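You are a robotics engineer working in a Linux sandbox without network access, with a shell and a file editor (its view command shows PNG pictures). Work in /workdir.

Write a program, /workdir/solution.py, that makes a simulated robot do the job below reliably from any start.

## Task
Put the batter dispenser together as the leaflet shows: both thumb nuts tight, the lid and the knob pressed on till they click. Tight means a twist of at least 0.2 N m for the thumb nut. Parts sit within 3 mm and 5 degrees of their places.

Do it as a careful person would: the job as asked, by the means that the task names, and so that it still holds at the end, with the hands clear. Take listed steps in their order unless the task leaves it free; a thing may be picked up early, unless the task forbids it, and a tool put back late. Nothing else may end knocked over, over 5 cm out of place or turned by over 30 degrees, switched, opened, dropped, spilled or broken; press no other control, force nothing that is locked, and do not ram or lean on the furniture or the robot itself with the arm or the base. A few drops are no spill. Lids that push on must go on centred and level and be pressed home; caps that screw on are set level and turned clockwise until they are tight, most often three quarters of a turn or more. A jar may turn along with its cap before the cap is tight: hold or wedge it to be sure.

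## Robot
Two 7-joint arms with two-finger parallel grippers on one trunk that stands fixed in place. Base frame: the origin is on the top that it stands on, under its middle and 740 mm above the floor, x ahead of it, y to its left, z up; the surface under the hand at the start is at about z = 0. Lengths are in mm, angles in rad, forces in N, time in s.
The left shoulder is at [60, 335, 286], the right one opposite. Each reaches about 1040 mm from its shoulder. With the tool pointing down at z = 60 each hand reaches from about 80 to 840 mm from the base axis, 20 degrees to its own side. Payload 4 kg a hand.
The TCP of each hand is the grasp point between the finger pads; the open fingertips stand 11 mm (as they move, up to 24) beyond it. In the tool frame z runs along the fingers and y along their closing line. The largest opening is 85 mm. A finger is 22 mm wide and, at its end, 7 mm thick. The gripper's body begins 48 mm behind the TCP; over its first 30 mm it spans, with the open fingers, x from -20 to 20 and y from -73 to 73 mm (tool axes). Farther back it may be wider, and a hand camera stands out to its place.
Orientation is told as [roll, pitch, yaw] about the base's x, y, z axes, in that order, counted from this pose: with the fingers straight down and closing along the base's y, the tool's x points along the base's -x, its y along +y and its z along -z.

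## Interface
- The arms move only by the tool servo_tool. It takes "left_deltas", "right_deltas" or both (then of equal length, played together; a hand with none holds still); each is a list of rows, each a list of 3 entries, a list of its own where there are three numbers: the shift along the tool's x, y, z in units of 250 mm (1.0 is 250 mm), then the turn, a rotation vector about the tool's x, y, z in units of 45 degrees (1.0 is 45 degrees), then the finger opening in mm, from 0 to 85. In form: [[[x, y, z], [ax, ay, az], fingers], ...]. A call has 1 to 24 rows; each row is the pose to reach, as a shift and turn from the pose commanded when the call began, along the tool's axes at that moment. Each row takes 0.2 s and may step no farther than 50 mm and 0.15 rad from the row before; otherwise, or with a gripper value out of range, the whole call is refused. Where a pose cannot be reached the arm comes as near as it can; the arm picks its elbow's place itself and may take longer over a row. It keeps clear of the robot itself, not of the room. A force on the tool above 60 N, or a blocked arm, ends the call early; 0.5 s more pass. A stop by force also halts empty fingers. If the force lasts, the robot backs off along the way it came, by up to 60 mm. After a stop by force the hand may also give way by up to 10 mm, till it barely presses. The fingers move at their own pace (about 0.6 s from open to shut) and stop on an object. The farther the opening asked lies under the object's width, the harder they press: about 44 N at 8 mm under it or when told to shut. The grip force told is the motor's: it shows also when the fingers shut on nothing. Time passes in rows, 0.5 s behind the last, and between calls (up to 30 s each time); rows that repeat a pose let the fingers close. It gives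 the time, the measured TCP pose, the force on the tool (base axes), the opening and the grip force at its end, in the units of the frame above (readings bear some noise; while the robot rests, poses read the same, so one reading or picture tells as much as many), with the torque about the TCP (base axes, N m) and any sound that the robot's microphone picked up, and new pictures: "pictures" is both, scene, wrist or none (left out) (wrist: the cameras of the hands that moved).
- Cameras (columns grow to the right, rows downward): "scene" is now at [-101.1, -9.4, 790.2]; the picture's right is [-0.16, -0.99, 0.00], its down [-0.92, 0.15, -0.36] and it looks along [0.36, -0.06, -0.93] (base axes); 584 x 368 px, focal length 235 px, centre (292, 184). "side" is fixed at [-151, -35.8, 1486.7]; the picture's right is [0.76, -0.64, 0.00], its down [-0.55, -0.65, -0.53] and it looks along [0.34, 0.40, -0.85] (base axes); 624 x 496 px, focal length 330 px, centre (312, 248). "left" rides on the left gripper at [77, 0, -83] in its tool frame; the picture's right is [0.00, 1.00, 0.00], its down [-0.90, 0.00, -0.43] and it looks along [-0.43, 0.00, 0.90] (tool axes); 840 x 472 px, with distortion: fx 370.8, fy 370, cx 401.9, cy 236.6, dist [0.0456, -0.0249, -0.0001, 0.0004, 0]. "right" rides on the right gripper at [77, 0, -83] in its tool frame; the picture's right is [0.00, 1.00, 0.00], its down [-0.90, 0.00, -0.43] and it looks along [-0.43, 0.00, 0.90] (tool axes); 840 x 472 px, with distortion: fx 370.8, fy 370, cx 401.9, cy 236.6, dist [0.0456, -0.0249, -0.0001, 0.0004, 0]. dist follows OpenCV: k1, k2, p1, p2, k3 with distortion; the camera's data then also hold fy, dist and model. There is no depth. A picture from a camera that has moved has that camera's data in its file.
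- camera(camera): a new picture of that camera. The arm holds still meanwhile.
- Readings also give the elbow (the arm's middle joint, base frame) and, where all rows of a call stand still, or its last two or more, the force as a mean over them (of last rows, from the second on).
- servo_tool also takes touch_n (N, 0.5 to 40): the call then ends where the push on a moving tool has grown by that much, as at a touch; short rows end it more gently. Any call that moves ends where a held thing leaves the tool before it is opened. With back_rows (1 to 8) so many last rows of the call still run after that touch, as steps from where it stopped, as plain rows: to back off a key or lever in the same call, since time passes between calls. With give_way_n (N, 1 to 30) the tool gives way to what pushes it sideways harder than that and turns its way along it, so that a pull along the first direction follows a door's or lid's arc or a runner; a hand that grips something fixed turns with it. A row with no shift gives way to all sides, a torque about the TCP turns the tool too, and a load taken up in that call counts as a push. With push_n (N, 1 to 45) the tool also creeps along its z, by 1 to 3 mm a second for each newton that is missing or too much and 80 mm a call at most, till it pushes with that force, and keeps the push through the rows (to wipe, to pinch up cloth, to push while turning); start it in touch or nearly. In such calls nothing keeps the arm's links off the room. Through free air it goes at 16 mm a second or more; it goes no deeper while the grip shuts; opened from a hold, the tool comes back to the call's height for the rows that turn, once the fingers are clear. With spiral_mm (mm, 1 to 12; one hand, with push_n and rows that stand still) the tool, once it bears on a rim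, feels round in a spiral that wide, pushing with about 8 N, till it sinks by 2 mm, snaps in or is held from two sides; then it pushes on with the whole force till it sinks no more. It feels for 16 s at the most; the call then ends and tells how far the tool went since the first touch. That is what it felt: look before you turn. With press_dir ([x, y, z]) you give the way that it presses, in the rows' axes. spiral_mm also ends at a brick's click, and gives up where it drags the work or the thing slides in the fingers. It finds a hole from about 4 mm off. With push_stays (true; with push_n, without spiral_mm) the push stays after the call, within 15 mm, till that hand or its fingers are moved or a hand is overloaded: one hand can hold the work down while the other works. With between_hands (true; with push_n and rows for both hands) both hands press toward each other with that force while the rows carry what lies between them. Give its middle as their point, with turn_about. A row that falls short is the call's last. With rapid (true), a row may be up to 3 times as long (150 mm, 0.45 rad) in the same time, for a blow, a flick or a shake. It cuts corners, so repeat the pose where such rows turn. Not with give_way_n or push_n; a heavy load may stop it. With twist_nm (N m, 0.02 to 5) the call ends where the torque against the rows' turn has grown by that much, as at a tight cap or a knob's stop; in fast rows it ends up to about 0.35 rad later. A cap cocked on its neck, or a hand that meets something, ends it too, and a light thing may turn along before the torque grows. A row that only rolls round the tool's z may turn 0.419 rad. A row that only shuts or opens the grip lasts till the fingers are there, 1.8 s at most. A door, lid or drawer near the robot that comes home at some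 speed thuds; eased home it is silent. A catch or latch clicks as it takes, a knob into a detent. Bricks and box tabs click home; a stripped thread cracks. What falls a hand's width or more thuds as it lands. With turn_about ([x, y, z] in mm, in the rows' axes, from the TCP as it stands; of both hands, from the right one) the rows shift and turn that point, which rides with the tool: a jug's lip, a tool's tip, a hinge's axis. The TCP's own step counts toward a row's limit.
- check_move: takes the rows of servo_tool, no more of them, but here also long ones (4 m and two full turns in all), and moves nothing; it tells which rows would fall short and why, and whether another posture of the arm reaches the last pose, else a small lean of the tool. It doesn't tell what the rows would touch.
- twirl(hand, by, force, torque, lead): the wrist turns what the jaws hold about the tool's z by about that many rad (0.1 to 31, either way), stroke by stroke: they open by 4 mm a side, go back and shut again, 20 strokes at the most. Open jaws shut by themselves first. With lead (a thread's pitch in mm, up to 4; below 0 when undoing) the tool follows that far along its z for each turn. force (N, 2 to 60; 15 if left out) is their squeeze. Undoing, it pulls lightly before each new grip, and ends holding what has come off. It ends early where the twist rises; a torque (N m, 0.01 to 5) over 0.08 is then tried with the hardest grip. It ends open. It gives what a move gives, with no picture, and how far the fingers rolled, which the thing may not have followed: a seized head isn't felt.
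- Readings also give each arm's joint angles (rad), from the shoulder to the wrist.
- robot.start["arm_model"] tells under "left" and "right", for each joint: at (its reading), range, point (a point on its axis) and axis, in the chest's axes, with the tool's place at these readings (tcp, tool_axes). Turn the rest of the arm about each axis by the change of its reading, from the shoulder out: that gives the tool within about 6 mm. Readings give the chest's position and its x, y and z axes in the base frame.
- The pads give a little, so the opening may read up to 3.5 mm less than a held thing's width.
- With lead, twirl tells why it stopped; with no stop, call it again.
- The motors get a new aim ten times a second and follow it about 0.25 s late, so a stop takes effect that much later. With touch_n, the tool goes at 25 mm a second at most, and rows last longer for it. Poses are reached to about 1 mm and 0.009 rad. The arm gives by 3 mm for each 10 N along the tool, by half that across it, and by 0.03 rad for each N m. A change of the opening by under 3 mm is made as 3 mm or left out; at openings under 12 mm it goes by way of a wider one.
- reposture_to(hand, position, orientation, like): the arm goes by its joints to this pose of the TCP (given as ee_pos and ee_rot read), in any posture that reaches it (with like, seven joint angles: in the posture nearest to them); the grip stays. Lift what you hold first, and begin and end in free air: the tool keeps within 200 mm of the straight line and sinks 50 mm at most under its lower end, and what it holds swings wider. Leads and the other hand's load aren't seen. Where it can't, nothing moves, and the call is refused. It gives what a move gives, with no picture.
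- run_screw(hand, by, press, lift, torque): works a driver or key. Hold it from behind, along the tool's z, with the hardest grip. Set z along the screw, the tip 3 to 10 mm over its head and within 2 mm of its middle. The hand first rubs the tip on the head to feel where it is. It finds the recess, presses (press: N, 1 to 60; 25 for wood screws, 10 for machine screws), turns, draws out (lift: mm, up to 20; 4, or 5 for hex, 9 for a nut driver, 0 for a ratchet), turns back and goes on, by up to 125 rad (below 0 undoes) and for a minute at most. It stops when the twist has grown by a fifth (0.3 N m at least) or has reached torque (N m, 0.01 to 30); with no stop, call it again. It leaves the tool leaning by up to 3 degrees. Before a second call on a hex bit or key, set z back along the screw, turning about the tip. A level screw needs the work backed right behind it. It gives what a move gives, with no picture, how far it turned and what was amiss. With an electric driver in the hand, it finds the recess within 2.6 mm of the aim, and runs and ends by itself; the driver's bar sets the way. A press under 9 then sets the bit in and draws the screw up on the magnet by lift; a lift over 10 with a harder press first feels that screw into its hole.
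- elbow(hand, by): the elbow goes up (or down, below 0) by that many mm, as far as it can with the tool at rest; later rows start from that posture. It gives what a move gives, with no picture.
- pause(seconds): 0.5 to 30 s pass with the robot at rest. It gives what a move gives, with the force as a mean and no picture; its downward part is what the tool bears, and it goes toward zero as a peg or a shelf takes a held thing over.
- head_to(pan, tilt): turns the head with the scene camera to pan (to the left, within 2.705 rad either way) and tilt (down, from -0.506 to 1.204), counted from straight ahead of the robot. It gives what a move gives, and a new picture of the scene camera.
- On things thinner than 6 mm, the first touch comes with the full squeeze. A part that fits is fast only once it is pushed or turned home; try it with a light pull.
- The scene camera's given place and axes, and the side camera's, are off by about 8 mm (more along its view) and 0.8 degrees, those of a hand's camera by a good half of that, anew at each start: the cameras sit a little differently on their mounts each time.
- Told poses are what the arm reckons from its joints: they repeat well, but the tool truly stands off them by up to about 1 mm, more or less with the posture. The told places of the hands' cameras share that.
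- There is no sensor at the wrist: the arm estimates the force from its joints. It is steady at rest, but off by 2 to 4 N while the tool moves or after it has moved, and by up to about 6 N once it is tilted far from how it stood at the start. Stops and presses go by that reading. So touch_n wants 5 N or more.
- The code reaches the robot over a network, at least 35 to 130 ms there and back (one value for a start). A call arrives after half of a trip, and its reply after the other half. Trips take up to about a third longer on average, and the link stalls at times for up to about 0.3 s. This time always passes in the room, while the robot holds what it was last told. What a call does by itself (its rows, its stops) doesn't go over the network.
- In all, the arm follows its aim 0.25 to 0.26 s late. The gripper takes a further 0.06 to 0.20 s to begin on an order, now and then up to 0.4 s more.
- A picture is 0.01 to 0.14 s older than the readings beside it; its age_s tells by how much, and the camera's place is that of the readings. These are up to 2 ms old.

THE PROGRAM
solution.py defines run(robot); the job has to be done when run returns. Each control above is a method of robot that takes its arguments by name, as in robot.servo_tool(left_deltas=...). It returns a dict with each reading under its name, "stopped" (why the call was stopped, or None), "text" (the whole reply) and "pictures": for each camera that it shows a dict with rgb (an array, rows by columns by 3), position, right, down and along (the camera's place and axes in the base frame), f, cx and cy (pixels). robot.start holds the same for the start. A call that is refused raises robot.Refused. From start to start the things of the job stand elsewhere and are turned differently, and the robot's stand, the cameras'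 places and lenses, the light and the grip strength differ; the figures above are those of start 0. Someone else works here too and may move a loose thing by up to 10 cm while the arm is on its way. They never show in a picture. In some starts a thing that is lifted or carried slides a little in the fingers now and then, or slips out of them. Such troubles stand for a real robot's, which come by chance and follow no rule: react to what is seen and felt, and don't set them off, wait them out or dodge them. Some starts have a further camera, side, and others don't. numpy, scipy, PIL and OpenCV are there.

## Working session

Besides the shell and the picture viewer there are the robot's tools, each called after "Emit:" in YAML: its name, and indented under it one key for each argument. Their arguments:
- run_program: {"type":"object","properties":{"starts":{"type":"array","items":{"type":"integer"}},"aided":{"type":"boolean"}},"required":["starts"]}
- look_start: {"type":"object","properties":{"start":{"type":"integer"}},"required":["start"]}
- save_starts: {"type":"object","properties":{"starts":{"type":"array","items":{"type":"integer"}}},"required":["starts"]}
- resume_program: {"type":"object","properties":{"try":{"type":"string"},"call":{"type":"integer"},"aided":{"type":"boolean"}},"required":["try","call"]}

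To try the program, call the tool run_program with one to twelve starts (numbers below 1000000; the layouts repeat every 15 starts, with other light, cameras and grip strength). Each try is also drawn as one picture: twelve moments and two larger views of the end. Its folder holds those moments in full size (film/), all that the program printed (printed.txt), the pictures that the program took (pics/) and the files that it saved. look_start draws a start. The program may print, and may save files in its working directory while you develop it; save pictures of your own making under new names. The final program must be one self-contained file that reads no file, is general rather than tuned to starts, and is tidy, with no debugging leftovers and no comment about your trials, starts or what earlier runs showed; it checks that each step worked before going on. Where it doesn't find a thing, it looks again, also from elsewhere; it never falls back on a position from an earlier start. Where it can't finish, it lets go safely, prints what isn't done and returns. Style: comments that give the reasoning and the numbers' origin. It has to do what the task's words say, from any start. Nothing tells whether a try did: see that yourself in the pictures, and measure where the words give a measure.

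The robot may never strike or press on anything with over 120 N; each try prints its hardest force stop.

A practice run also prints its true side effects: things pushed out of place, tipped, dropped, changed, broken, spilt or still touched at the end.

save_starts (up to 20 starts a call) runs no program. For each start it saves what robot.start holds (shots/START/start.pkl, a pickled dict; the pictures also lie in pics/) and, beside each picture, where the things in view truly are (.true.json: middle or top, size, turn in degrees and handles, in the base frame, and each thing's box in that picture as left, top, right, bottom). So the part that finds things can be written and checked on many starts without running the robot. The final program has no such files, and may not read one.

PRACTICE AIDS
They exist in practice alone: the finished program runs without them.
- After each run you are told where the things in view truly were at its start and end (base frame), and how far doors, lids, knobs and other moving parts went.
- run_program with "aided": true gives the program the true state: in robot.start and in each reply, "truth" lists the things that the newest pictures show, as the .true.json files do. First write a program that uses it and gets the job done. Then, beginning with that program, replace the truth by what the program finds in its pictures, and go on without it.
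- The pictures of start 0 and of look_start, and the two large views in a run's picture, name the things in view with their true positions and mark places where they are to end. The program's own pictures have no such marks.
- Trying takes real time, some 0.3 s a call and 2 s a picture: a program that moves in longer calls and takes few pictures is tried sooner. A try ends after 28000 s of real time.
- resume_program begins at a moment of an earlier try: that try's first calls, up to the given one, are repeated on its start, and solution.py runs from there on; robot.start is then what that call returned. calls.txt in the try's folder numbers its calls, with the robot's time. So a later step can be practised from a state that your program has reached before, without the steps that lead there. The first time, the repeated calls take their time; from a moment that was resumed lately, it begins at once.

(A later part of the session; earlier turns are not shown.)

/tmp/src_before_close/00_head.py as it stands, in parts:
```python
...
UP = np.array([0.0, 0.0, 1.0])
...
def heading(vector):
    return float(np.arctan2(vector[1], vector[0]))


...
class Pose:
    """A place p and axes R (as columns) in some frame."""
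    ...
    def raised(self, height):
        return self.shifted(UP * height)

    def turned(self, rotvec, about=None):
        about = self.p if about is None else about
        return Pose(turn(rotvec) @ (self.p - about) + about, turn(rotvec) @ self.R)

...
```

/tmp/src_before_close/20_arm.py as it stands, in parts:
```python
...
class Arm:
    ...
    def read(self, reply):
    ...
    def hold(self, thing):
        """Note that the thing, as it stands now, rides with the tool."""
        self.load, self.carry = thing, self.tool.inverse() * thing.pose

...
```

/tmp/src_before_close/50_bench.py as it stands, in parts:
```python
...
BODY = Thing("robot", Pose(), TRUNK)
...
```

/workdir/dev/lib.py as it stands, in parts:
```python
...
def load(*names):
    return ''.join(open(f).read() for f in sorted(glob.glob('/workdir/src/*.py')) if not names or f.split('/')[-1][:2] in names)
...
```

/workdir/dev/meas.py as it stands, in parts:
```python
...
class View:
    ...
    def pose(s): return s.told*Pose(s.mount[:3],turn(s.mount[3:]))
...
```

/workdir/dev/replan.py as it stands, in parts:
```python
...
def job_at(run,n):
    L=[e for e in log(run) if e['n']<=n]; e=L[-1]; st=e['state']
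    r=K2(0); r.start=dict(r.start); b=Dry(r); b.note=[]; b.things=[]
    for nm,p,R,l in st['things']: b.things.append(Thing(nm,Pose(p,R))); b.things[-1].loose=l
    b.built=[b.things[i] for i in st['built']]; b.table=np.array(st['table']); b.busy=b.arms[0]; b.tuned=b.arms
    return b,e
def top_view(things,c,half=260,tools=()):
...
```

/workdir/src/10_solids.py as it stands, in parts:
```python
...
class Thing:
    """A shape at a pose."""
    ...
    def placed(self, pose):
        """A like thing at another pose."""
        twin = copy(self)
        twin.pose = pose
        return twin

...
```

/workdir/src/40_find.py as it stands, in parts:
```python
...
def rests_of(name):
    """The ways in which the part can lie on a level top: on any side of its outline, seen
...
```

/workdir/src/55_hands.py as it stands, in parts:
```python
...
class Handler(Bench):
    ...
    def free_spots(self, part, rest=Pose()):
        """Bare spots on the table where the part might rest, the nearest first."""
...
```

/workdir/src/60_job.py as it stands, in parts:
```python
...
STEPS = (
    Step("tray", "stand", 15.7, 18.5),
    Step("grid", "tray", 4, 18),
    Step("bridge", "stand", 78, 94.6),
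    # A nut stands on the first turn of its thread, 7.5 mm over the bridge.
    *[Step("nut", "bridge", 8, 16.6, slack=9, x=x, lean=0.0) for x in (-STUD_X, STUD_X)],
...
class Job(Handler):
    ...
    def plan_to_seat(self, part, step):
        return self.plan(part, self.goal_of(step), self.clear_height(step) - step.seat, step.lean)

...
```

```bash
cd /workdir; cat src/55_hands.py dev/replan.py
```

```text
# ---------------------------------------------------------------- handling loose parts

TOUCH = 7.0  # N: safely above the 4 N by which the force reading errs in motion
GUARD = 12.0  # N: ends a move on which nothing should be met
# Level tops on which a dropped part can come to lie: their length, width and height.
FLOORS = {"stand": (208, 128, 15.7), "grid": (100, 48, 14), "bridge": (200, 54, 8),
          "block": (140, 60, 30), "lid": (90, 90, 11), "leaflet": (420, 193, 3)}


class Handler(Bench):
    """Picks parts up, puts them down and finds them again."""

    def __init__(self, robot):
        super().__init__(robot)
        self.lost = {}  # where each part that went missing was last known

    @lru_cache(maxsize=1000)
    def turn_to_take(self, arm, part, pose, hold, opening):
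        return best_turn(arm, part.name, pose, hold, opening, self.obstacles(arm, part), 70)

    def plan(self, part, goal, rise, most_lean=np.pi):
        """The best way to carry the part to goal, coming down on that by rise; None if none."""
        grip, best = GRIPS[part.name], (-np.inf, None)
        # What counts against a lean is how far it takes the tool from the vertical at both ends.
        # Fingers that pass the part by only 4 mm a side are for tight spots.
        tilts = np.round([part.pose.tilt, goal.tilt], 2)
        ways = [(7 * np.abs(lean - tilts).sum() + 12 * (opening < grip.opening), lean, opening)
                for lean, opening in product(grip.leans, (grip.opening, grip.width + 8))
                if lean <= most_lean and np.abs(lean - tilts).max() < 1.35]
        for price, lean, opening in sorted(ways):
            if best[0] > 25 - price:
                break
            for (hold, cost), arm in product(holds_on(part.name, lean, *tilts), self.arms):
                take, spin = self.turn_to_take(arm, part, part.pose, hold, opening)
                if take < 0:
                    continue
                put, facing = best_turn(arm, part.name, goal, hold, grip.width + RELEASE,
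                                        self.obstacles(arm, part), rise)
                # Room at the part counts most, as the neighbours' places are less sure.
                score = min(take, 12) + 0.3 * (take + put) - price - cost + 2 * (arm is self.busy)
                if put >= 0 and score > best[0]:
                    sweep = np.abs(arm.posture(part.pose * at(yaw=spin) * hold)
                                   - arm.posture(goal * at(yaw=facing) * hold)).sum()
                    best = (score, Plan(arm, hold, spin, opening, sweep))
        return best[1]

    def facing(self, arm, goal, rise, least):
        """The turn about its own axis with which the load is best set down at goal; None if
        none leaves the hand the least room."""
        gap = GRIPS[arm.load.name].width + RELEASE
        score, spin = best_turn(arm, arm.load.name, goal, arm.carry.inverse(), gap,
                                self.obstacles(arm), rise, least)
        return at(yaw=spin) if score >= 0 else None

    def free_spots(self, part, rest=Pose()):
        """Bare spots on the table where the part might rest, the nearest first."""
        spots = grid_of(*[np.arange(low, high, 25.0)
                          for low, high in zip(self.table.min(0), self.table.max(0))], [5.0])
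        berth = np.hypot(*rest.outer(part.shape.corners)[:, :2].T).max() + 30
        free = inside(self.table, spots) > berth + 20
        for thing in self.others(part) + [BODY]:
            free &= thing.distance(spots) > berth
        spots = [at(x, y, 0, part.pose.yaw) * rest for x, y, _ in spots[free]]
        return sorted(spots, key=lambda spot: apart(spot, part.pose))

    def forget(self, thing):
        self.lost[thing.name] = thing.middle
        self.things.remove(thing)

    def confirm(self, part, views, reach):
        """Fit a part that is taken to lie within reach (mm) of its known pose."""
        twin, spin = copy(part), 0 if is_round(part.name, part.pose) else reach / 100
        if fit_either(twin, views, self.others(part), (reach, reach, 0.7, 0, 0, spin),
                      np.array([1, 1, 1, 0.03, 0.03, 0.02]) * max(reach, 6)) < SURE:
            self.forget(part)
            raise Trouble(f"the {part.name} isn't where it was")
        part.pose = twin.pose.raised(max(0, -twin.bottom))

    def check_load(self, arm, view):
        """Measure how the part sits in the fingers. One that slides sinks and swivels on the pads."""
        pads = Pose(arm.tool.outer((0, 0, finger_reach(arm.gap) - 8)), about_z(arm.tool.yaw))
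        twin = copy(arm.load)
        if fit_either(twin, [view], [], (0.3, 0.2, 1, 0.003, 0.005, 0.004),
                      (1.5, 0.6, 22, 0.015, 0.22, 0.01), pads) < 0.3:
            raise Trouble(f"the {twin.name} doesn't sit in the fingers as it should")
        arm.load.pose = twin.pose
        arm.hold(arm.load)

    def look_round(self, arm, tool, thing):
        """Views of the thing from either side of the pose, past the fingers and their load.
        Two sides also tell the height of what they show."""
        obstacles, views = self.obstacles(arm), []
        nearer = 1 if tool.inner(arm.tool.p)[1] > 0 else -1
        for side in (nearer, -nearer):
            best = (0.0, tool)
            for back, across, rise in grid_of((-20, 15, 50), (45, 75, 105), (0, 35, 70)):
                pose = tool.shifted(about_z(tool.yaw) @ (back, side * across, rise))
                # Near views measure best.
                worth = self.outlook(arm, pose, thing) * (1 - (rise + across) / 350)
                if worth > best[0] and room(arm, arm.posture(pose), obstacles) > (22 if arm.load else 10):
                    best = (worth, pose)
            views.append(self.look(arm, best[1]))
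            if arm.load:
                self.check_load(arm, views[-1])
        return views

    def take(self, part, plan):
        """Close the fingers on the part, after a last look that it is still there."""
        arm, grip = plan.arm, GRIPS[part.name]
        part.pose = part.pose * at(yaw=plan.spin)

        def tool_at(height):
            tool = part.pose * plan.hold
            return tool.shifted(height * way_off(part.pose, tool))

        # From this height over its grip the fingers pass over the part.
        hover = max(part.top + 15 - tool_at(0).outer((0, 0, 24))[2], 35)
        self.use(arm)
        arm.jaws(round(plan.opening))
        before, views = part.pose, self.look_round(arm, tool_at(hover + 30), part)
        self.confirm(part, views, 8)
        if np.linalg.norm(part.pose.p - before.p) > 10 or abs(part.pose.tilt - before.tilt) > 0.1:
            raise Trouble(f"the {part.name} lies otherwise than planned for")
        views.append(self.look(arm, tool_at(hover)))
        if fit(copy(part), views[-1:], self.others(part), (1, 1, 1, 0, 0, 0)) < 0.3:
            raise Trouble(f"the {part.name} has just been moved")
        self.confirm(part, views, 1.5)
        arm.settle_at(tool_at(hover), within=1.0)
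        arm.settle_at(tool_at(0), step=5, touch_n=GUARD)
        arm.jaws(grip.ask)
        if not (grip.ask or grip.width) - 3 < arm.gap < grip.width + 3 or arm.squeeze < 1:
            self.forget(part)
            raise Trouble(f"the fingers missed the {part.name}")
        # The fingers have drawn the part into their middle and squared it up.
        part.pose = arm.tool * plan.hold.inverse()
        arm.hold(part)

    def rise_clear(self, arm):
        """Go straight up till the fingers and their load are over whatever stands round them."""
        low = min([arm.tool.outer((0, 0, 24))[2] - 8] + ([arm.load.bottom] if arm.load else []))
        column = np.linspace(arm.tool.p * (1, 1, 0), arm.tool.p, 30)
        top = max([0] + [thing.top for thing in self.others()
                         if thing.name != "leaflet" and thing.distance(column).min() < 45])
        arm.line_to(arm.tool.raised(max(top + 15 - low, 32 - low, 10)), step=8)

    def low_way(self, arm):
        """Stops that take the load close over the table to a spot nearer the stand; None if none."""
        part, stand = arm.load, self.named("stand")[0].pose
        things, own = self.others() + [TABLE], self.own_parts(arm)
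        # Parts may lie so near the robot's own columns that the hand starts with little room.
        tight = min(15, room(arm, arm.joints, own) - 2)
        spots = sorted(self.free_spots(part),
                       key=lambda spot: 2 * apart(spot, stand) + apart(spot, part.pose))
        spots = [spot.p for spot in spots[::3] if apart(spot, stand) < apart(part.pose, stand) - 50]
        for rise, spot in product((0, 30, 60), spots):
            start = arm.tool.raised(rise)
            swing = heading(spot - arm.shoulder) - heading(part.pose.p - arm.shoulder)
            end = start.turned(UP * swing, part.pose.p).shifted((spot - part.pose.p) * (1, 1, 0))
            stops = [arm.posture(start), arm.posture(end)]
            if (min(room(arm, joints, things) for joints in stops) > 18
                    and way_is_clear(arm, *stops, things, 18) and way_is_clear(arm, *stops, own, tight)):
                return stops

    def carry_over(self, arm):
        """Bring the load beside the stand while it is still low, so that it can't fall far."""
        while stops := self.low_way(arm):
            arm.follow(stops)

    def let_go(self, arm):
        part, arm.load = arm.load, None
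        arm.jaws(round(GRIPS[part.name].width + RELEASE))
        self.rise_clear(arm)

    def put_down(self, arm, spot=None):
        """Set the load down on the spot, or on any free one that leaves the hand room."""
        part = arm.load
        anywhere = (spot for rest in rests_of(part.name) for spot in self.free_spots(part, rest))
        for place in [spot] if spot else anywhere:
            facing = self.facing(arm, place, 60, 0 if spot else 8)
            if facing:
                place = place * facing
                self.travel(arm, arm.tool_for(place.raised(60)))
                with suppress(Trouble):  # it has to go down even if it can't be measured
                    self.check_load(arm, arm.view_from(arm.tool))
                arm.settle_at(arm.tool_for(place.raised(30)), within=1.0)
                arm.line_to(arm.tool_for(place.raised(-1)), step=3, touch_n=TOUCH)
                self.let_go(arm)
                part.pose = place
                return
        raise Trouble(f"no room to put the {part.name} down")

    def guesses(self, name, views, area, search=find):
        """Where in area the part may lie, any way up, on the table or on something flat."""
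        others, rests = self.others(), rests_of(name)
        # The rod is long enough to lie across other things.
        propped = [rests[1].raised(height) for height in (10, 20, 30)] if name == "rod" else []
        found = search(Thing(name), rests + propped, views, self.table, area, others)
        for floor in others:
            if floor.name in FLOORS:
                length, width, height = FLOORS[floor.name]
                top = floor.pose.outer(Box(length, width, 0, height).corners()[:4])
                size, common = cv2.intersectConvexConvex(np.float32(top[:, :2]), np.float32(area))
                if size > 100:
                    found += search(Thing(name), [rest.raised(top[0, 2]) for rest in rests], views,
                                    self.table, common[:, 0], others, floor)
        return surest_first(found)

    def close_views(self, thing):
        """Views of the thing from close by, by the arm and from the side that can best get there."""
        options = []
        for arm in self.arms:
            obstacles, way = self.obstacles(arm), heading(thing.middle - arm.shoulder) + np.pi
            for roll, rise, lean in grid_of((0, -1.5, 1.5), (70, 140, 210, 280), (0, 0.5)):
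                tool = Pose((*thing.middle[:2], thing.top), tool_axes(way + roll, lean))
                tool = Pose(tool.outer((0, 0, -rise)), tool.R)
                if room(arm, arm.posture(tool), obstacles) > 15:
                    worth = self.outlook(arm, tool, thing) * (1 - rise / 400 - lean / 4)
                    options.append((worth + 0.1 * (arm is self.busy), arm, tool))
        if not options:
            return []
        _, arm, tool = max(options, key=lambda option: option[0])
        self.use(arm)
        return self.look_round(arm, tool, thing)

    def hunt(self, name):
        """Find a part that has been dropped or moved: near its last place, then anywhere.

        What the views from above suggest is believed only after a close look.
        """
        near, views, tried, found = self.lost.get(name, self.named("stand")[0].middle), [], [], []
        for twist, area, least in ((0.0, disc(near, 180), CERTAIN), (0.15, disc(near, 320), CERTAIN),
                                   (0.07, self.table, CERTAIN), (0.22, disc(near, 200), SURE)):
            views += self.survey(area, twist)
            if name in ("rod", "bridge") and self.find_with_holder(name, views, area):
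                return
            looks = 3
            for sure, guess in self.guesses(name, views, area):
                if if_sure(found, least) or not looks or sure < 0.12:
                    break
                if all(np.linalg.norm(guess.middle - spot) > 20 for spot in tried):
                    looks -= 1
                    tried.append(guess.middle)
                    close = self.close_views(guess)
                    found += self.guesses(name, close, disc(guess.middle, 25), identify)
            if part := if_sure(found, least):
                return self.things.append(part)
        raise Stuck(f"the {name} isn't to be found")

    def find_with_holder(self, name, views, area):
        """Look for the rod in its block or the bridge on its rest, which may have been moved too."""
        holders = self.named("block" if name == "rod" else "rest")
        self.things = [thing for thing in self.things if thing not in holders]
        if name == "rod" and not self.discover("block", views, area):
            self.things += holders
        found = self.discover(name, views, area)
        if name == "bridge" and not found:
            self.things += holders
        return found
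exec(open('/workdir/dev/dry.py').read().split("for n in map")[0])
def job_at(run,n):
    L=[e for e in log(run) if e['n']<=n]; e=L[-1]; st=e['state']
    r=K2(0); r.start=dict(r.start); b=Dry(r); b.note=[]; b.things=[]
    for nm,p,R,l in st['things']: b.things.append(Thing(nm,Pose(p,R))); b.things[-1].loose=l
    b.built=[b.things[i] for i in st['built']]; b.table=np.array(st['table']); b.busy=b.arms[0]; b.tuned=b.arms
    return b,e
def top_view(things,c,half=260,tools=()):
    im=np.full((800,800,3),255,np.uint8); k=400/half
    f=lambda P:np.int32(np.c_[400-(P[:,1]-c[1])*k,400-(P[:,0]-c[0])*k])
    for t in sorted(things,key=lambda t:t.top):
        for s in t.shape.solids: cv2.polylines(im,[cv2.convexHull(f((t.pose*s.place).outer(s.corners())))],True,(0,0,0) if not t.loose else (200,0,0))
        cv2.putText(im,'%s %d'%(t.name,t.top),tuple(f(t.middle[None])[0].tolist()),0,.5,(0,0,255))
    for tool,gap in tools:
        for s in finger_shape(gap).solids+HAND_BODY.solids: cv2.polylines(im,[cv2.convexHull(f((tool*s.place).outer(s.corners())))],True,(0,160,0))
    return im
```

```bash
cd /workdir; cat src/20_arm.py src/50_bench.py
```

```text
# ---------------------------------------------------------------- one arm

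class Trouble(Exception):
    """A step went otherwise than planned; the job looks afresh and tries it again."""


class Stuck(Exception):
    """The job can't go on."""


class Slipped(Trouble):
    """The part is no longer between the fingers."""


FINGERS_DOWN = np.diag([-1.0, 1.0, -1.0])

# Link lengths and the shoulder's place, from robot.start["arm_model"] at zero angles.
UPPER_ARM, FOREARM, HAND = 420.8, 314.3, 309.5
SHOULDER = np.array([60.0, 330.0, 285.8])
# Its joint ranges, less about 0.15 rad so that straight moves have room left.
JOINT_LOW = np.array([-2.9, -2.05, -2.9, 0.3, -2.9, -1.9, -2.85])
JOINT_HIGH = np.array([2.9, 2.05, 2.9, 2.4, 2.9, 1.9, 2.85])


def tool_axes(yaw, lean=0.0):
    """Fingers down with the camera facing along yaw; lean swings them to the camera's side."""
    return about_z(yaw) @ about_y(lean) @ FINGERS_DOWN


class Arm:
    """One arm: its last readings, its kinematics and its moves."""

    def __init__(self, robot, side):
        self.robot, self.side = robot, side
        self.mirror = 1 if side == "left" else -1
        self.shoulder = SHOULDER * (1, self.mirror, 1)
        self.mount = np.zeros(6)  # how far the camera sits off its told place: shift and turn
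        self.load = self.carry = None  # the thing that it holds, and its pose in the tool's frame
        self.clicked = False  # whether a click has been heard since this was last cleared
        self.read(robot.start)
        self.asked = min(85.0, self.gap)

    def read(self, reply):
        told = lambda name: np.array(reply[f"{self.side}_{name}"], float)
        axes = Rotation.from_euler("xyz", told("ee_rot")).as_matrix() @ FINGERS_DOWN
        self.tool = Pose(told("ee_pos"), axes)
        self.joints, self.force = told("joint angles"), told("contact_force")
        self.gap, self.squeeze = float(told("finger_gap")), float(told("grip_force"))
        self.text, self.stopped = reply["text"], reply["stopped"]
        self.clicked |= any(f"heard: {sound}" in self.text for sound in ("snap", "click"))
        if self.load:
            self.load.pose = self.tool * self.carry
            if "left the tool" in self.text or self.gap < 1 or self.squeeze < 0.6:
                raise Slipped("it left the fingers")
        return reply

    def hold(self, thing):
        """Note that the thing, as it stands now, rides with the tool."""
        self.load, self.carry = thing, self.tool.inverse() * thing.pose

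    def tool_for(self, pose):
        """The tool's pose that puts the load at this pose."""
        return pose * self.carry.inverse()

    def station(self, swing, radius, height, lean=0.0):
        """A tool pose round the shoulder, with swing counted toward the arm's own side."""
        way = swing * self.mirror
        return Pose(self.shoulder * (1, 1, 0) + level(way) * radius + UP * height,
                    tool_axes(way + np.pi, lean))

    def posture(self, tool):
        """Joint angles for this tool pose with the elbow straight up, or None if out of reach."""
        wrist = tool.p - HAND * tool.R[:, 2] - self.shoulder
        cosine = (wrist @ wrist - UPPER_ARM ** 2 - FOREARM ** 2) / (2 * UPPER_ARM * FOREARM)
        if abs(cosine) > 1:
            return None
        elbow, swing = np.arccos(cosine), heading(wrist)
        lift = (np.arctan2(np.hypot(*wrist[:2]), wrist[2])
                - np.arctan2(FOREARM * np.sin(elbow), UPPER_ARM + FOREARM * cosine))
        rest = (about_z(swing) @ about_y(lift + elbow)).T @ tool.R @ about_z(np.pi)
        roll = wrap(heading(rest[:, 2]), np.pi)
        rest = about_z(-roll) @ rest
        bend, twist = np.arctan2(rest[0, 2], rest[2, 2]), np.arctan2(rest[1, 0], rest[1, 1])
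        m = self.mirror
        joints = np.array([-m * swing, lift, 0, elbow, m * roll, bend, m * twist])
        return joints if ((joints > JOINT_LOW) & (joints < JOINT_HIGH)).all() else None

    def links(self, joints):
        """The elbow, the wrist and the tool's pose at these joint angles."""
        q, m = joints, self.mirror
        axes = about_z(-m * q[0]) @ about_y(q[1])
        elbow = self.shoulder + UPPER_ARM * axes[:, 2]
        axes = axes @ about_z(m * q[2]) @ about_y(q[3])
        wrist = elbow + FOREARM * axes[:, 2]
        axes = axes @ about_z(m * q[4]) @ about_y(q[5]) @ about_z(m * q[6] + np.pi)
        return elbow, wrist, Pose(wrist + HAND * axes[:, 2], axes)

    def swing_to(self, joints):
        """Go by the joints, which keeps the elbow up and the wrist off its stops."""
        tool = self.links(joints)[2]
        angles = Rotation.from_matrix(tool.R @ FINGERS_DOWN).as_euler("xyz")
        try:
            self.read(self.robot.reposture_to(
                hand=self.side, position=tool.p.tolist(), orientation=angles.tolist(),
                like=joints.tolist()))
        except self.robot.Refused as refusal:
            raise Trouble(f"the {self.side} arm finds no way: {refusal}")
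        if np.linalg.norm(self.tool.p - tool.p) > 10:
            raise Trouble(f"the {self.side} arm was stopped on its way")

    def follow(self, stops):
        """Swing from stop to stop; widely in pieces, as each has to keep near its straight line."""
        for start, end in zip([self.joints] + stops, stops):
            for joints in np.linspace(start, end, int(abs(end[0] - start[0]) / 1.2) + 2)[1:]:
                if np.abs(joints - self.joints).max() > 0.03:
                    self.swing_to(joints)

    def play(self, poses, **options):
        """Run through the poses. Rows count from the measured pose, so errors don't add up."""
        back = self.tool.inverse()
        steps = [back * pose for pose in poses]
        rows = [[(step.p / 250).tolist(), (rotvec_of(step.R) / (np.pi / 4)).tolist(), self.asked]
                for step in steps]
        return self.read(self.robot.servo_tool(**{f"{self.side}_deltas": rows}, **options))

    def line_to(self, tool, step=30.0, rest=0, **options):
        """Go straight, step mm a row, and rest for so many rows. Returns the last reply."""
        while True:
            shift, spin = tool.p - self.tool.p, rotvec_of(tool.R @ self.tool.R.T)
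            count = int(max(np.linalg.norm(shift) / step, np.linalg.norm(spin) / 0.12)) + 1
            shares = np.minimum(np.arange(1, count + rest + 1) / count, 1)[:24]
            reply = self.play([self.tool.turned(spin * k).shifted(shift * k) for k in shares],
                              **options)
            if "out of reach" in self.text:
                raise Trouble(f"the {self.side} arm fell short")
            if self.stopped or count + rest <= 24:
                return reply

    def settle_at(self, tool, within=0.25, **options):
        """Go to the pose and take out the millimetre by which a move misses."""
        for _ in range(4):
            spin = rotvec_of(tool.R @ self.tool.R.T)
            if max(np.linalg.norm(self.tool.p - tool.p), 50 * np.linalg.norm(spin)) < within:
                return
            if self.line_to(tool, **options)["stopped"]:
                raise Trouble(f"the {self.side} arm met something")

    def jaws(self, gap):
        if gap != self.asked:
            self.asked = float(gap)
            self.play([self.tool])

    def view_from(self, tool):
        """Go straight to the pose and take a picture. It is up to 0.14 s older than the readings,
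        so the arm rests first."""
        reply = self.line_to(tool, rest=1, pictures="wrist")
        if self.stopped:
            raise Trouble(f"the {self.side} arm met something")
        return View(reply["pictures"][self.side], self)


# ---------------------------------------------------------------- the robot at its table

# Till the things on the table are known, all the room up to the leaflet's height is taken.
UNKNOWN = Thing("unknown", Pose(), Shape(Box(3000, 3000, 0, 290)))
BODY = Thing("robot", Pose(), TRUNK)
SURVEY_HEIGHT = 370.0
NEAR = 220.0  # moves shorter than this stay within what the hand camera has just shown
ROD_X = 45.0  # where the rod stands along its block
# Things whose edges are crisp and whose heights are sure, to measure the cameras by.
LANDMARKS = ("stand", "block", "hopper", "lid", "bridge", "strainer", "tray", "grid", "ring")


class Bench:
    """Both arms, what is known to stand on the table, and the ways of getting about and looking."""

    def __init__(self, robot):
        self.robot = robot
        self.arms = [Arm(robot, "left"), Arm(robot, "right")]
        self.things = [UNKNOWN]
        self.table = None
        self.busy = None  # the arm that is out of its parking place
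        self.tuned = []  # the arms whose cameras have been measured closely

    def others(self, *skipped):
        """All things but these and what is being carried."""
        skipped += tuple(arm.load for arm in self.arms)
        return [thing for thing in self.things if thing not in skipped]

    def own_parts(self, arm):
        """The robot's parts that the arm has to keep off, given that the other arm is parked."""
        other = self.arms[1 - self.arms.index(arm)]
        elbow, wrist, tool = other.links(other.posture(self.parking(other)))
        limbs = Shape(limb(other.shoulder, elbow, 55), limb(elbow, wrist, 55),
                      limb(wrist, tool.p, 80))
        return [BODY, Thing("robot", Pose(), limbs)]

    def obstacles(self, arm, *skipped):
        return self.others(*skipped) + self.own_parts(arm)

    @staticmethod
    def parking(arm):
        return arm.station(1.3, 390, 380)

    def use(self, arm):
        """Only one arm is over the table at a time."""
        if self.busy not in (None, arm):
            self.travel(self.busy, self.parking(self.busy))
        self.busy = arm

    def travel(self, arm, goal):
        """Cross the table. A load is carried low, so that it can't fall far; an empty hand keeps
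        over all loose things, since someone may have moved them."""
        lowest = 0.0
        if not arm.load and apart(arm.tool, goal) > NEAR:
            lowest = max([0] + [thing.top for thing in self.others() if thing.loose]) + 50
        arm.follow(route(arm, goal, self.obstacles(arm), lowest))

    def approach(self, arm, goal):
        """Get to where a short straight move to the goal is free."""
        start, end, things = arm.joints, arm.posture(goal), self.obstacles(arm)
        if end is None:
            raise Trouble(f"the {arm.side} arm can't reach")
        margin = min(22 if arm.load else 12, room(arm, start, things), room(arm, end, things)) - 2
        if not (apart(arm.tool, goal) < NEAR and np.abs(end - start).max() < 0.8
                and way_is_clear(arm, start, end, things, margin)):
            self.travel(arm, goal)

    def look(self, arm, tool):
        self.approach(arm, tool)
        return arm.view_from(tool)

    def outlook(self, arm, tool, thing):
        """The share of the thing's edges that the hand camera would have from this pose."""
        camera = tool * CAMERA
        points, _ = thing.shape.edges(thing.pose.inner(camera.p), thing.shape.radius / 3)
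        points = thing.pose.outer(points)
        x, y, z = camera.inner(points).T
        shown = (np.abs(x) < z) & (np.abs(y) < 0.57 * z)
        blinds = self.others() + [Thing("fingers", tool, finger_shape(round(arm.gap)))]
        blinds += [arm.load.placed(tool * arm.carry)] if arm.load else []
        return in_sight(camera.p, points[shown], blinds).sum() / len(points)

    def open_up(self):
        """Lift both hands over the leaflet's height and park them, which clears the head's view."""
        for arm in self.arms:
            arm.line_to(arm.tool.raised(max(0, SURVEY_HEIGHT - arm.tool.p[2])))
        for arm in sorted(self.arms, key=lambda arm: -arm.tool.p[1] * arm.mirror):
            self.travel(arm, self.parking(arm))
        self.table = table_outline(View(self.robot.head_to(pan=0.0, tilt=1.2)["pictures"]["scene"]))

    def survey(self, area, twist=0.0):
        """Hand-camera views from above that show each spot of the area at least twice.

        twist (rad) turns all the stations, so that a second survey looks from elsewhere.
        """
        cells = grid_of(*[np.arange(low, high, 30.0)
                          for low, high in zip(area.min(0), area.max(0))], [0.0])
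        cells = cells[(inside(area, cells) > 0) & (inside(self.table, cells) > 0)]
        options = []
        for arm in self.arms:
            obstacles = self.obstacles(arm)
            for swing in np.arange(-1.9, 1.4, 0.3) + twist:
                for radius, lean in ((300, 0.3), (450, 0), (540, 0.3), (700, 0.7)):
                    tool = arm.station(swing, radius, SURVEY_HEIGHT + 30 * lean, lean)
                    if room(arm, arm.posture(tool), obstacles) > 25:
                        options.append((arm, swing, tool, self.coverage(tool, cells)))
        wanted, chosen = np.full(len(cells), 2), []
        while options:
            gains = [wanted[covered].sum() for *_, covered in options]
            if max(gains) < min(20, len(cells) / 4):
                break
            chosen.append(options.pop(np.argmax(gains)))
            wanted = np.maximum(wanted - chosen[-1][3], 0)
        views = []
        for arm, _, tool, _ in sorted(chosen, key=lambda c: (c[0] is not self.busy, c[0].side, -c[1])):
            self.use(arm)
            views.append(self.look(arm, tool))
        return views

    def coverage(self, tool, cells):
        """Which cells the hand camera has from this pose: near, and above the fingers' image."""
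        camera = tool * CAMERA
        x, y, z = camera.inner(cells).T
        covered = ((np.abs(x) < 0.9 * z) & (y > -0.52 * z) & (y < 0.15 * z)
                   & (np.linalg.norm(cells - camera.p, axis=1) < 620))
        blinds = [thing for thing in self.things if thing.name == "leaflet"]
        covered[covered] = in_sight(camera.p, cells[covered], blinds + [BODY])
        return covered

    def named(self, name):
        return [thing for thing in self.things if thing.name == name]

    def discover(self, name, views, area):
        """Add the named thing, as the views show it in area, to the known ones."""
        others = self.others(UNKNOWN)
        if name == "rod":
            # It is too thin to show from above, but stands in the block, at one end or the other.
            rods = [Thing(name, block.pose * at(x)) for block in self.named("block")
                    for x in (ROD_X, -ROD_X)]
            thing = if_sure([(judge(rod, views, others, 8), rod) for rod in rods])
        else:
            rest = at(z=14 if name == "bridge" else 0)
            thing = if_sure(find(Thing(name), [rest], views, self.table, area, others))
        if not thing:
            return None
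        self.things.append(thing)
        if name == "bridge":
            self.things.insert(0, Thing("rest", thing.pose.raised(-14)))
        for block in self.named("block") if name == "rod" else ():
            if block.pose.inner(thing.pose.p)[0] < 0:
                block.pose = block.pose * at(yaw=np.pi)
        return thing

    def take_stock(self):
        """Find everything. Large things come first: what they cover is left out for the rest."""
        missing = ["stand", "leaflet", "block", "hopper", "lid", "bridge", "strainer", "tray",
                   "grid", "nozzle", "ring", "knob", "nut", "nut", "rod", "spring"]
        views = []
        for twist in (0.0, 0.15, 0.07):
            views += self.survey(self.table, twist)
            missing = [name for name in missing if not self.discover(name, views, self.table)]
            known = [thing for thing in self.things if thing is not UNKNOWN]
            calibrate(self.arms, [thing for thing in known if thing.name in LANDMARKS], views,
                      known, (8, 8, 6, 6, 4, 4, 3, 2, 2))
            for thing in known:
                if thing.name not in LANDMARKS + ("rest",):
                    judge(thing, views, self.others(thing, UNKNOWN), 6)
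            if not missing:
                break
        if "leaflet" in missing or "stand" in missing:
            raise Trouble(f"not found: {', '.join(missing)}")
        self.things.remove(UNKNOWN)

    def tune_camera(self, arm):
        """Find the camera's mount closely, from pictures of the stand with the hand rolled round.

        The arm's own errors hardly change over such small moves, so all disagreement is the mount's.
        """
        stand, views = self.named("stand")[0], []
        obstacles = self.obstacles(arm)
        way = heading(stand.pose.p - arm.shoulder) + np.pi
        top = max(thing.top for thing in self.things if apart(thing.pose, stand.pose) < 100)
        self.use(arm)
        for roll, across, rise in ((-2.3, 0, 0), (-0.8, 70, 0), (-0.8, -70, 100),
                                   (0.8, 70, 100), (0.8, -70, 0), (2.3, 0, 0)):
            middle = stand.pose.p + about_z(way + roll) @ (0, across, top + 70 + rise)
            tools = [Pose(middle + UP * extra, tool_axes(way + roll)) for extra in (0, 50, 100)]
            tools = [tool for tool in tools if room(arm, arm.posture(tool), obstacles) > 20]
            views += [self.look(arm, tool) for tool in tools[:1]]
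        calibrate([arm], [thing for thing in self.things if thing.name in LANDMARKS], views,
                  self.things, (6, 6, 4, 4, 3, 3, 2, 2, 2))
        self.tuned.append(arm)
```

```bash
cd /workdir; cat src/00_head.py src/15_shapes.py dev/drop.py dev/main.py dev/resume.py
```

```text
from contextlib import suppress
from copy import copy
from functools import lru_cache
from itertools import product
from typing import NamedTuple

import cv2
import numpy as np
from scipy.spatial.transform import Rotation

UP = np.array([0.0, 0.0, 1.0])


# ---------------------------------------------------------------- poses

def wrap(angle, period=2 * np.pi):
    """The angle brought into half a period either side of zero."""
    return (angle + period / 2) % period - period / 2


def turn(rotvec):
    return Rotation.from_rotvec(rotvec).as_matrix()


def rotvec_of(matrix):
    return Rotation.from_matrix(matrix).as_rotvec()


def about_y(angle):
    c, s = np.cos(angle), np.sin(angle)
    return np.array([[c, 0, s], [0, 1, 0], [-s, 0, c]])


def about_z(angle):
    c, s = np.cos(angle), np.sin(angle)
    return np.array([[c, -s, 0], [s, c, 0], [0, 0, 1]])


def unit(vectors):
    return vectors / (np.linalg.norm(vectors, axis=-1, keepdims=True) + 1e-12)


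def heading(vector):
    return float(np.arctan2(vector[1], vector[0]))


def level(angle):
    """The level unit vector with this heading."""
    return np.array([np.cos(angle), np.sin(angle), 0.0])


def apart(a, b):
    """The distance of two poses as seen from above."""
    return float(np.hypot(*(a.p - b.p)[:2]))


class Pose:
    """A place p and axes R (as columns) in some frame."""

    def __init__(self, p=(0, 0, 0), R=np.eye(3)):
        self.p, self.R = np.array(p, float), np.array(R, float)

    def __mul__(self, other):
        return Pose(self.R @ other.p + self.p, self.R @ other.R)

    def inverse(self):
        return Pose(-self.R.T @ self.p, self.R.T)

    def outer(self, points):
        return np.asarray(points) @ self.R.T + self.p

    def inner(self, points):
        return (np.asarray(points) - self.p) @ self.R

    def shifted(self, shift):
        return Pose(self.p + shift, self.R)

    def raised(self, height):
        return self.shifted(UP * height)

    def turned(self, rotvec, about=None):
        about = self.p if about is None else about
        return Pose(turn(rotvec) @ (self.p - about) + about, turn(rotvec) @ self.R)

    @property
    def yaw(self):
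        """Heading of the x axis, read off y so that it also holds for a tool that leans."""
        return heading(self.R[:, 1]) - np.pi / 2

    @property
    def tilt(self):
        return float(np.arccos(np.clip(self.R[2, 2], -1, 1)))


def at(x=0.0, y=0.0, z=0.0, yaw=0.0):
    return Pose((x, y, z), about_z(yaw))


def toward(start, end):
    """The pose at start whose z axis points at end."""
    axis = unit(np.subtract(end, start))
    across = np.cross(UP, axis)
    return Pose(start, turn(unit(across) * np.arccos(axis[2])))


# All sizes are in mm, measured by fitting edges in close pictures and by closing the fingers
# on the parts. Each shape stands as it sits in the dispenser, with z = 0 at its bottom.
STUD_X = 82.0
SHAPES = {
    "stand": Shape(
        Box(208.6, 128, 0, 15.7), Box(118, 65, 15.7, 18.5, wall=2),
        *[Round(radius, z0, z1, place=at(x)) for x in (-STUD_X, STUD_X)
          for radius, z0, z1 in ((8.8, 15.7, 78), (3.2, 78, 94.6))]),
    "tray": Shape(Box(109, 57, 0, 18, wall=2.1), Box(106, 54, 0.5, 4)),
    "grid": Shape(Box(100, 48, 0, 14),
                  *[Box(13.5, 18.5, 14, 28, place=at(x)) for x in (-43, 43)]),
    "bridge": Shape(Box(200, 54, 0, 8),
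                    holes=[(16, at(z=8)), (4.2, at(-STUD_X, z=8)), (4.2, at(STUD_X, z=8))]),
    "nut": Shape(Round(12.15, 5.5, 18, bore=4.2), Round(8.1, 0, 5.5, bore=4.2)),
    "nozzle": Shape(Round((6, 15), 0, 18), Round(15, 18, 26), Round(24, 26, 36),
                    Round(14, 36, 54), Round((14, 12.3), 54, 60), holes=[(9.4, at(z=60))]),
    "ring": Shape(Round(21, 0, 8, bore=14.4)),
    "hopper": Shape(Round((43, 44.1), 45.6, 100, bore=39.3),
                    Round((20, 39.3), 18, 50, bore=(14.8, 35)),
                    Round((21, 43), 18, 45.6, bore=(19, 39)), Round(21, 0, 18, bore=14.8)),
    "strainer": Shape(Round(38.75, 0, 4), Round(9.6, 4, 28), holes=[(6.5, at(z=28))]),
    "rod": Shape(Round(3.5, 0, 140), Round((3.5, 2.2), 140, 144), Round(8, 78, 81.3)),
    "spring": Shape(Round(6.5, 0.3, 31.7)),
    "lid": Shape(Round(38.7, 0, 7.2), Round(45.55, 7.2, 11), Round(15, 11, 33),
                 holes=[(3.95, at(z=33))]),
    "knob": Shape(Round(8.75, 0, 16), Round(13.85, 16, 25), Round((13.85, 11), 25, 28)),
    "block": Shape(Box(140, 60, 0, 30), holes=[(19, at(-35, z=30))]),
    "rest": Shape(Box(120, 14, 0, 14), *[Box(14, 72, 0, 14, place=at(x)) for x in (-50, 50)]),
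    "leaflet": Shape(Box(420, 4, 0, 305, place=toward((0, -94, 0), (0, 58, 264))),
                     Box(420, 193, 0, 3)),
}

# The robot's own parts that stand on the table: the head's mast and both arms' columns.
TRUNK = Shape(
    Round(50, 0, 85), Box(175, 70, 85, 120, place=at(-15)),
    Round(18, 0, 700, place=toward((0, 0, 100), (-110, 0, 790))),
    *[Round(50, 0, 335, place=at(60, y)) for y in (-330, 330)])


def finger_reach(gap):
    """How far the fingertips stand beyond the TCP: 11 mm open, 24 mm shut, on a 57 mm link."""
    return min(24.0, np.sqrt(57.05 ** 2 - (gap / 2 - 5) ** 2) - 32)


@lru_cache(maxsize=None)
def finger_shape(gap):
    """Both fingers with their links, in the tool's frame."""
    tip, solids = finger_reach(gap), []

    def link(side, width, thick, *ends):
        start, end = np.array([(0, side * y, z) for y, z in ends])
        return Box(width, thick, 0, np.linalg.norm(end - start), place=toward(start, end))

    for side in (-1, 1):
        pad, knuckle = gap / 2, (gap / 2 + 24, tip - 52)
        solids += [link(side, 22, 7, (pad + 3.5, tip - 37.5), (pad + 3.5, tip)),
                   link(side, 22, 14, (pad + 7, tip - 50), (pad + 7, tip - 19)),
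                   link(side, 27, 15, (knuckle[0] + 4, tip - 56), (pad + 8, tip - 33)),
                   link(side, 39, 12, (13, -77), (pad + 9, tip - 42)),
                   link(side, 27, 16, (56 + gap / 12, -66 - gap / 4), knuckle)]
    return Shape(*solids)


# The rest of the hand up to the wrist, in the tool's frame: palm, flange, camera and fittings.
HAND_BODY = Shape(
    Box(60, 90, -100, -62), Round(47, -340, -95), Box(55, 46, -120, -70, place=at(82)),
    Box(40, 46, -135, -85, place=at(-55)), Box(45, 95, -185, -140, place=at(62)))

DROP=[]
_carry=Job.carry_over
def carry_over(self,arm):
    if arm.load.name in DROP:
        DROP.remove(arm.load.name); way=unit((self.named('stand')[0].pose.p-arm.tool.p)*(1,1,0))
        rng=np.random.default_rng(int(abs(arm.tool.p[0])*10))
        for k in range(20):
            end=arm.tool.shifted(about_z(rng.uniform(-1,1)*k/5)@way*60)
            if all(room(arm,arm.posture(arm.tool.shifted((end.p-arm.tool.p)*s)),self.obstacles(arm))>10 for s in(.3,.6,1)): break
        else: end=arm.tool
        diag('   [%d] FORCED DROP'%REC.n,arm.load.name,'bottom %.0f'%arm.load.bottom,np.round(end.p-arm.tool.p))
        arm.asked=GRIPS[arm.load.name].width+8; arm.line_to(end,step=15)
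    return _carry(self,arm)
Job.carry_over=carry_over
_hunt=Job.hunt
def hunt(self,name):
    _hunt(self,name); t=self.things[-1]; diag('   [%d] hunted'%REC.n,t.name,np.round(t.middle),'tilt %.0f'%np.degrees(t.pose.tilt),versus(t))
Job.hunt=hunt
RESUME=None; SKIP=()
def versus(thing):
    T=[t for t in REC.truth if TRUE_NAMES.get(t['name'])==thing.name]
    if not T: return ''
    t=min(T,key=lambda t:np.linalg.norm(thing.middle-t['centre']))
    return 'err %s%s'%(np.round(thing.middle-t['centre'],1),' truetilt %s'%t['tilt'] if t['tilt'] else '')
_fit=fit
def fit(thing,views,others,spread,frame=None):
    before=thing.pose; m=thing.middle; s=_fit(thing,views,others,spread,frame); f=sys._getframe(1); caller=f.f_code.co_name
    if caller=='fit_either': fit.last=fit.last[-1:]+[s]
    elif caller!='judge': report(caller,thing,views,'%.2f'%s,before,m,frame)
    return s
fit.last=[]
def report(caller,thing,views,s,before,m,frame):
    axes=frame.R if frame else np.eye(3)
    diag('   [%d] %s %s x%d sup %s moved %s %s at %s %s %s'%(REC.n,caller,thing.name,len(views),s,np.round((thing.middle-m)@axes,1),np.round(np.degrees(rotvec_of(thing.pose.R@before.R.T))@axes,1),np.round(thing.pose.p,1),'tilt %.1f'%np.degrees(thing.pose.tilt) if thing.pose.tilt>.01 else '',versus(thing)))
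_either=fit_either
def fit_either(thing,views,others,a,b,frame=None):
    before=thing.pose; m=thing.middle; s=_either(thing,views,others,a,b,frame)
    report(sys._getframe(1).f_code.co_name,thing,views,'%.2f/%.2f'%tuple(fit.last),before,m,frame); return s
_find=find
def find(t,*a,**k):
    o=_find(t,*a,**k); diag('   [%d] find'%REC.n,t.name,*['%.2f %s t%d |'%(s,np.round(x.middle),np.degrees(x.pose.tilt)) for s,x in o[:2]],a[5].name if len(a)>5 else ''); return o
def traced(cls,name,after=None):
    f=getattr(cls,name)
    def g(self,*a,**k):
        REC.tag=name
        try: o=f(self,*a,**k)
        except Trouble as e: diag('   [%d] %s raised %s: %s'%(REC.n,name,type(e).__name__,e)); raise
        if after: after(self,o,*a)
        return o
    setattr(cls,name,g)
traced(Job,'take',lambda s,o,part,plan:diag('   [%d] took'%REC.n,part.name,plan.arm.side,'lean',round(np.degrees(np.pi-plan.hold.tilt)),'gap',plan.arm.gap))
traced(Job,'tune_camera',lambda s,o,arm:diag('   mount',arm.side,np.round(arm.mount[:3],2),np.round(arm.mount[3:]*1000,1)))
traced(Job,'take_stock',lambda s,o:[diag('   mount',a.side,np.round(a.mount[:3],2),np.round(a.mount[3:]*1000,1)) for a in s.arms])
traced(Job,'set_in',lambda s,o,step,arm:diag('   [%d] set in, over seat by'%REC.n,np.round(s.seat_of(step).inner(arm.load.pose.p),1)))
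for n in('tighten','press','check_seated','hunt','recover'): traced(Job,n)
_do=Job.do
def do(self,step):
    diag('== step',STEPS.index(step),step.part,'call',REC.n,'t',round(REC.last['t']),'real',round(time.time()-T0))
    if not any(a.load for a in self.arms): pickle.dump((STEPS.index(step),state_of(self)),open('ck_%d.pkl'%REC.n,'wb'))
    return _do(self,step)
Job.do=do
def run(robot):
    global REC,T0
    REC=Recorder(robot); T0=time.time(); np.set_printoptions(suppress=True,precision=2,linewidth=200)
    job=REC.job=Job(REC); first=0
    try:
        if RESUME:
            first,st,REC.n=RESUME; restore(job,st)
        else:
            job.open_up(); job.take_stock()
        for step in STEPS[first:]:
            if step.part not in SKIP: job.persevere(step)
        job.travel(job.busy,job.parking(job.busy))
        print('ALL DONE')
    except Exception as e:
        diag(traceback.format_exc()); print('FAILED after',len(job.built),repr(e))
    import resource; print('real',round(time.time()-T0),'cpu',round(time.process_time()),'MB',resource.getrusage(0).ru_maxrss//1024); REC.save()
import sys,pickle,glob,subprocess
run,n=sys.argv[1],int(sys.argv[2])
first,st=pickle.load(open(glob.glob(f'/workdir/runs/{run}*/ck_{n}.pkl')[0],'rb'))
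subprocess.run('sh /workdir/dev/build.sh dev/rec.py dev/main.py',shell=True)
open('/workdir/solution.py','a').write(f'\nRESUME={(first,st,n)!r}\n')
```

```bash
cd /workdir; cat > /tmp/t19.py <<'E'
exec(open('/workdir/dev/replan.py').read())
b,e=job_at('043',713)
p,R=pickle.load(open('/tmp/rod.pkl','rb'))
rod=Thing('rod',Pose(p,R)); b.things.append(rod); st=STEPS[9]
print(rod.pose.p,rod.pose.R[:,2],np.degrees(rod.pose.tilt))
rests=rests_of('rod'); print([(r.p,np.degrees(r.tilt)) for r in rests])
rest=rests[1]; start=rod.pose
S=b.free_spots(rod,rest); print(len(S))
t0=time.time()
for index,spot in enumerate(S[:3*30:3]):
    spot=spot.turned(UP*2.4*index)
    release=spot.raised(-rod.placed(spot).bottom)
    plan=b.plan(rod,release,60)
    rod.pose=spot; on=b.plan_to_seat(rod,st); rod.pose=start
    print(index,np.round(spot.p),round(np.degrees(heading(spot.R[:,2]))),plan and (plan.arm.side,round(np.degrees(plan.hold.tilt)),round(plan.sweep,1)),on and on.arm.side,round(time.time()-t0))
cv2.imwrite('/workdir/pics/m.png',top_view(b.things+[BODY],rod.middle,450))
E
python /tmp/t19.py; grep -n "def rests_of" -A22 src/40_find.py
```

```text
[371.09 -30.67   1.94] [-0.41  0.91  0.07] 85.83673704100384
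[(array([0., 0., 0.]), np.float64(0.0)), (array([0.  , 0.  , 3.49]), np.float64(86.69813432556501))]
0
20:def rests_of(name):
21-    """The ways in which the part can lie on a level top: on any side of its outline, seen
22-    along x, over which its middle of mass stands. Flat parts are taken to stay upright."""
23-    if name not in ("nut", "nozzle", "hopper", "rod", "spring", "knob"):
24-        return [Pose()]
25-    shape, rests = SHAPES[name], []
26-    mass = shape.skin(3).mean(0)[1:]
27-    outline = cv2.convexHull(shape.corners[:, 1:].astype(np.float32))[:, 0].astype(float)
28-    for start, end in zip(outline, np.roll(outline, -1, 0)):
29-        length, way = np.linalg.norm(end - start), unit(end - start)
30-        if way[1] > -0.01 and length > 6 and -3 < (mass - start) @ way < length + 3:
31-            pose = Pose(R=turn((-heading(way), 0, 0)))
32-            rests.append(pose.raised(-pose.outer(shape.corners)[:, 2].min()))
33-    # The spring's two ends are alike.
34-    return sorted(rests, key=lambda rest: rest.tilt)[:2 if name == "spring" else None]
35-
36-
37-def disc(centre, radius):
38-    """A round area, as a polygon."""
39-    return centre[:2] + circle_samples(radius, 0, radius / 3)[:, :2]
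40-
41-
42-def inside(area, points):
```

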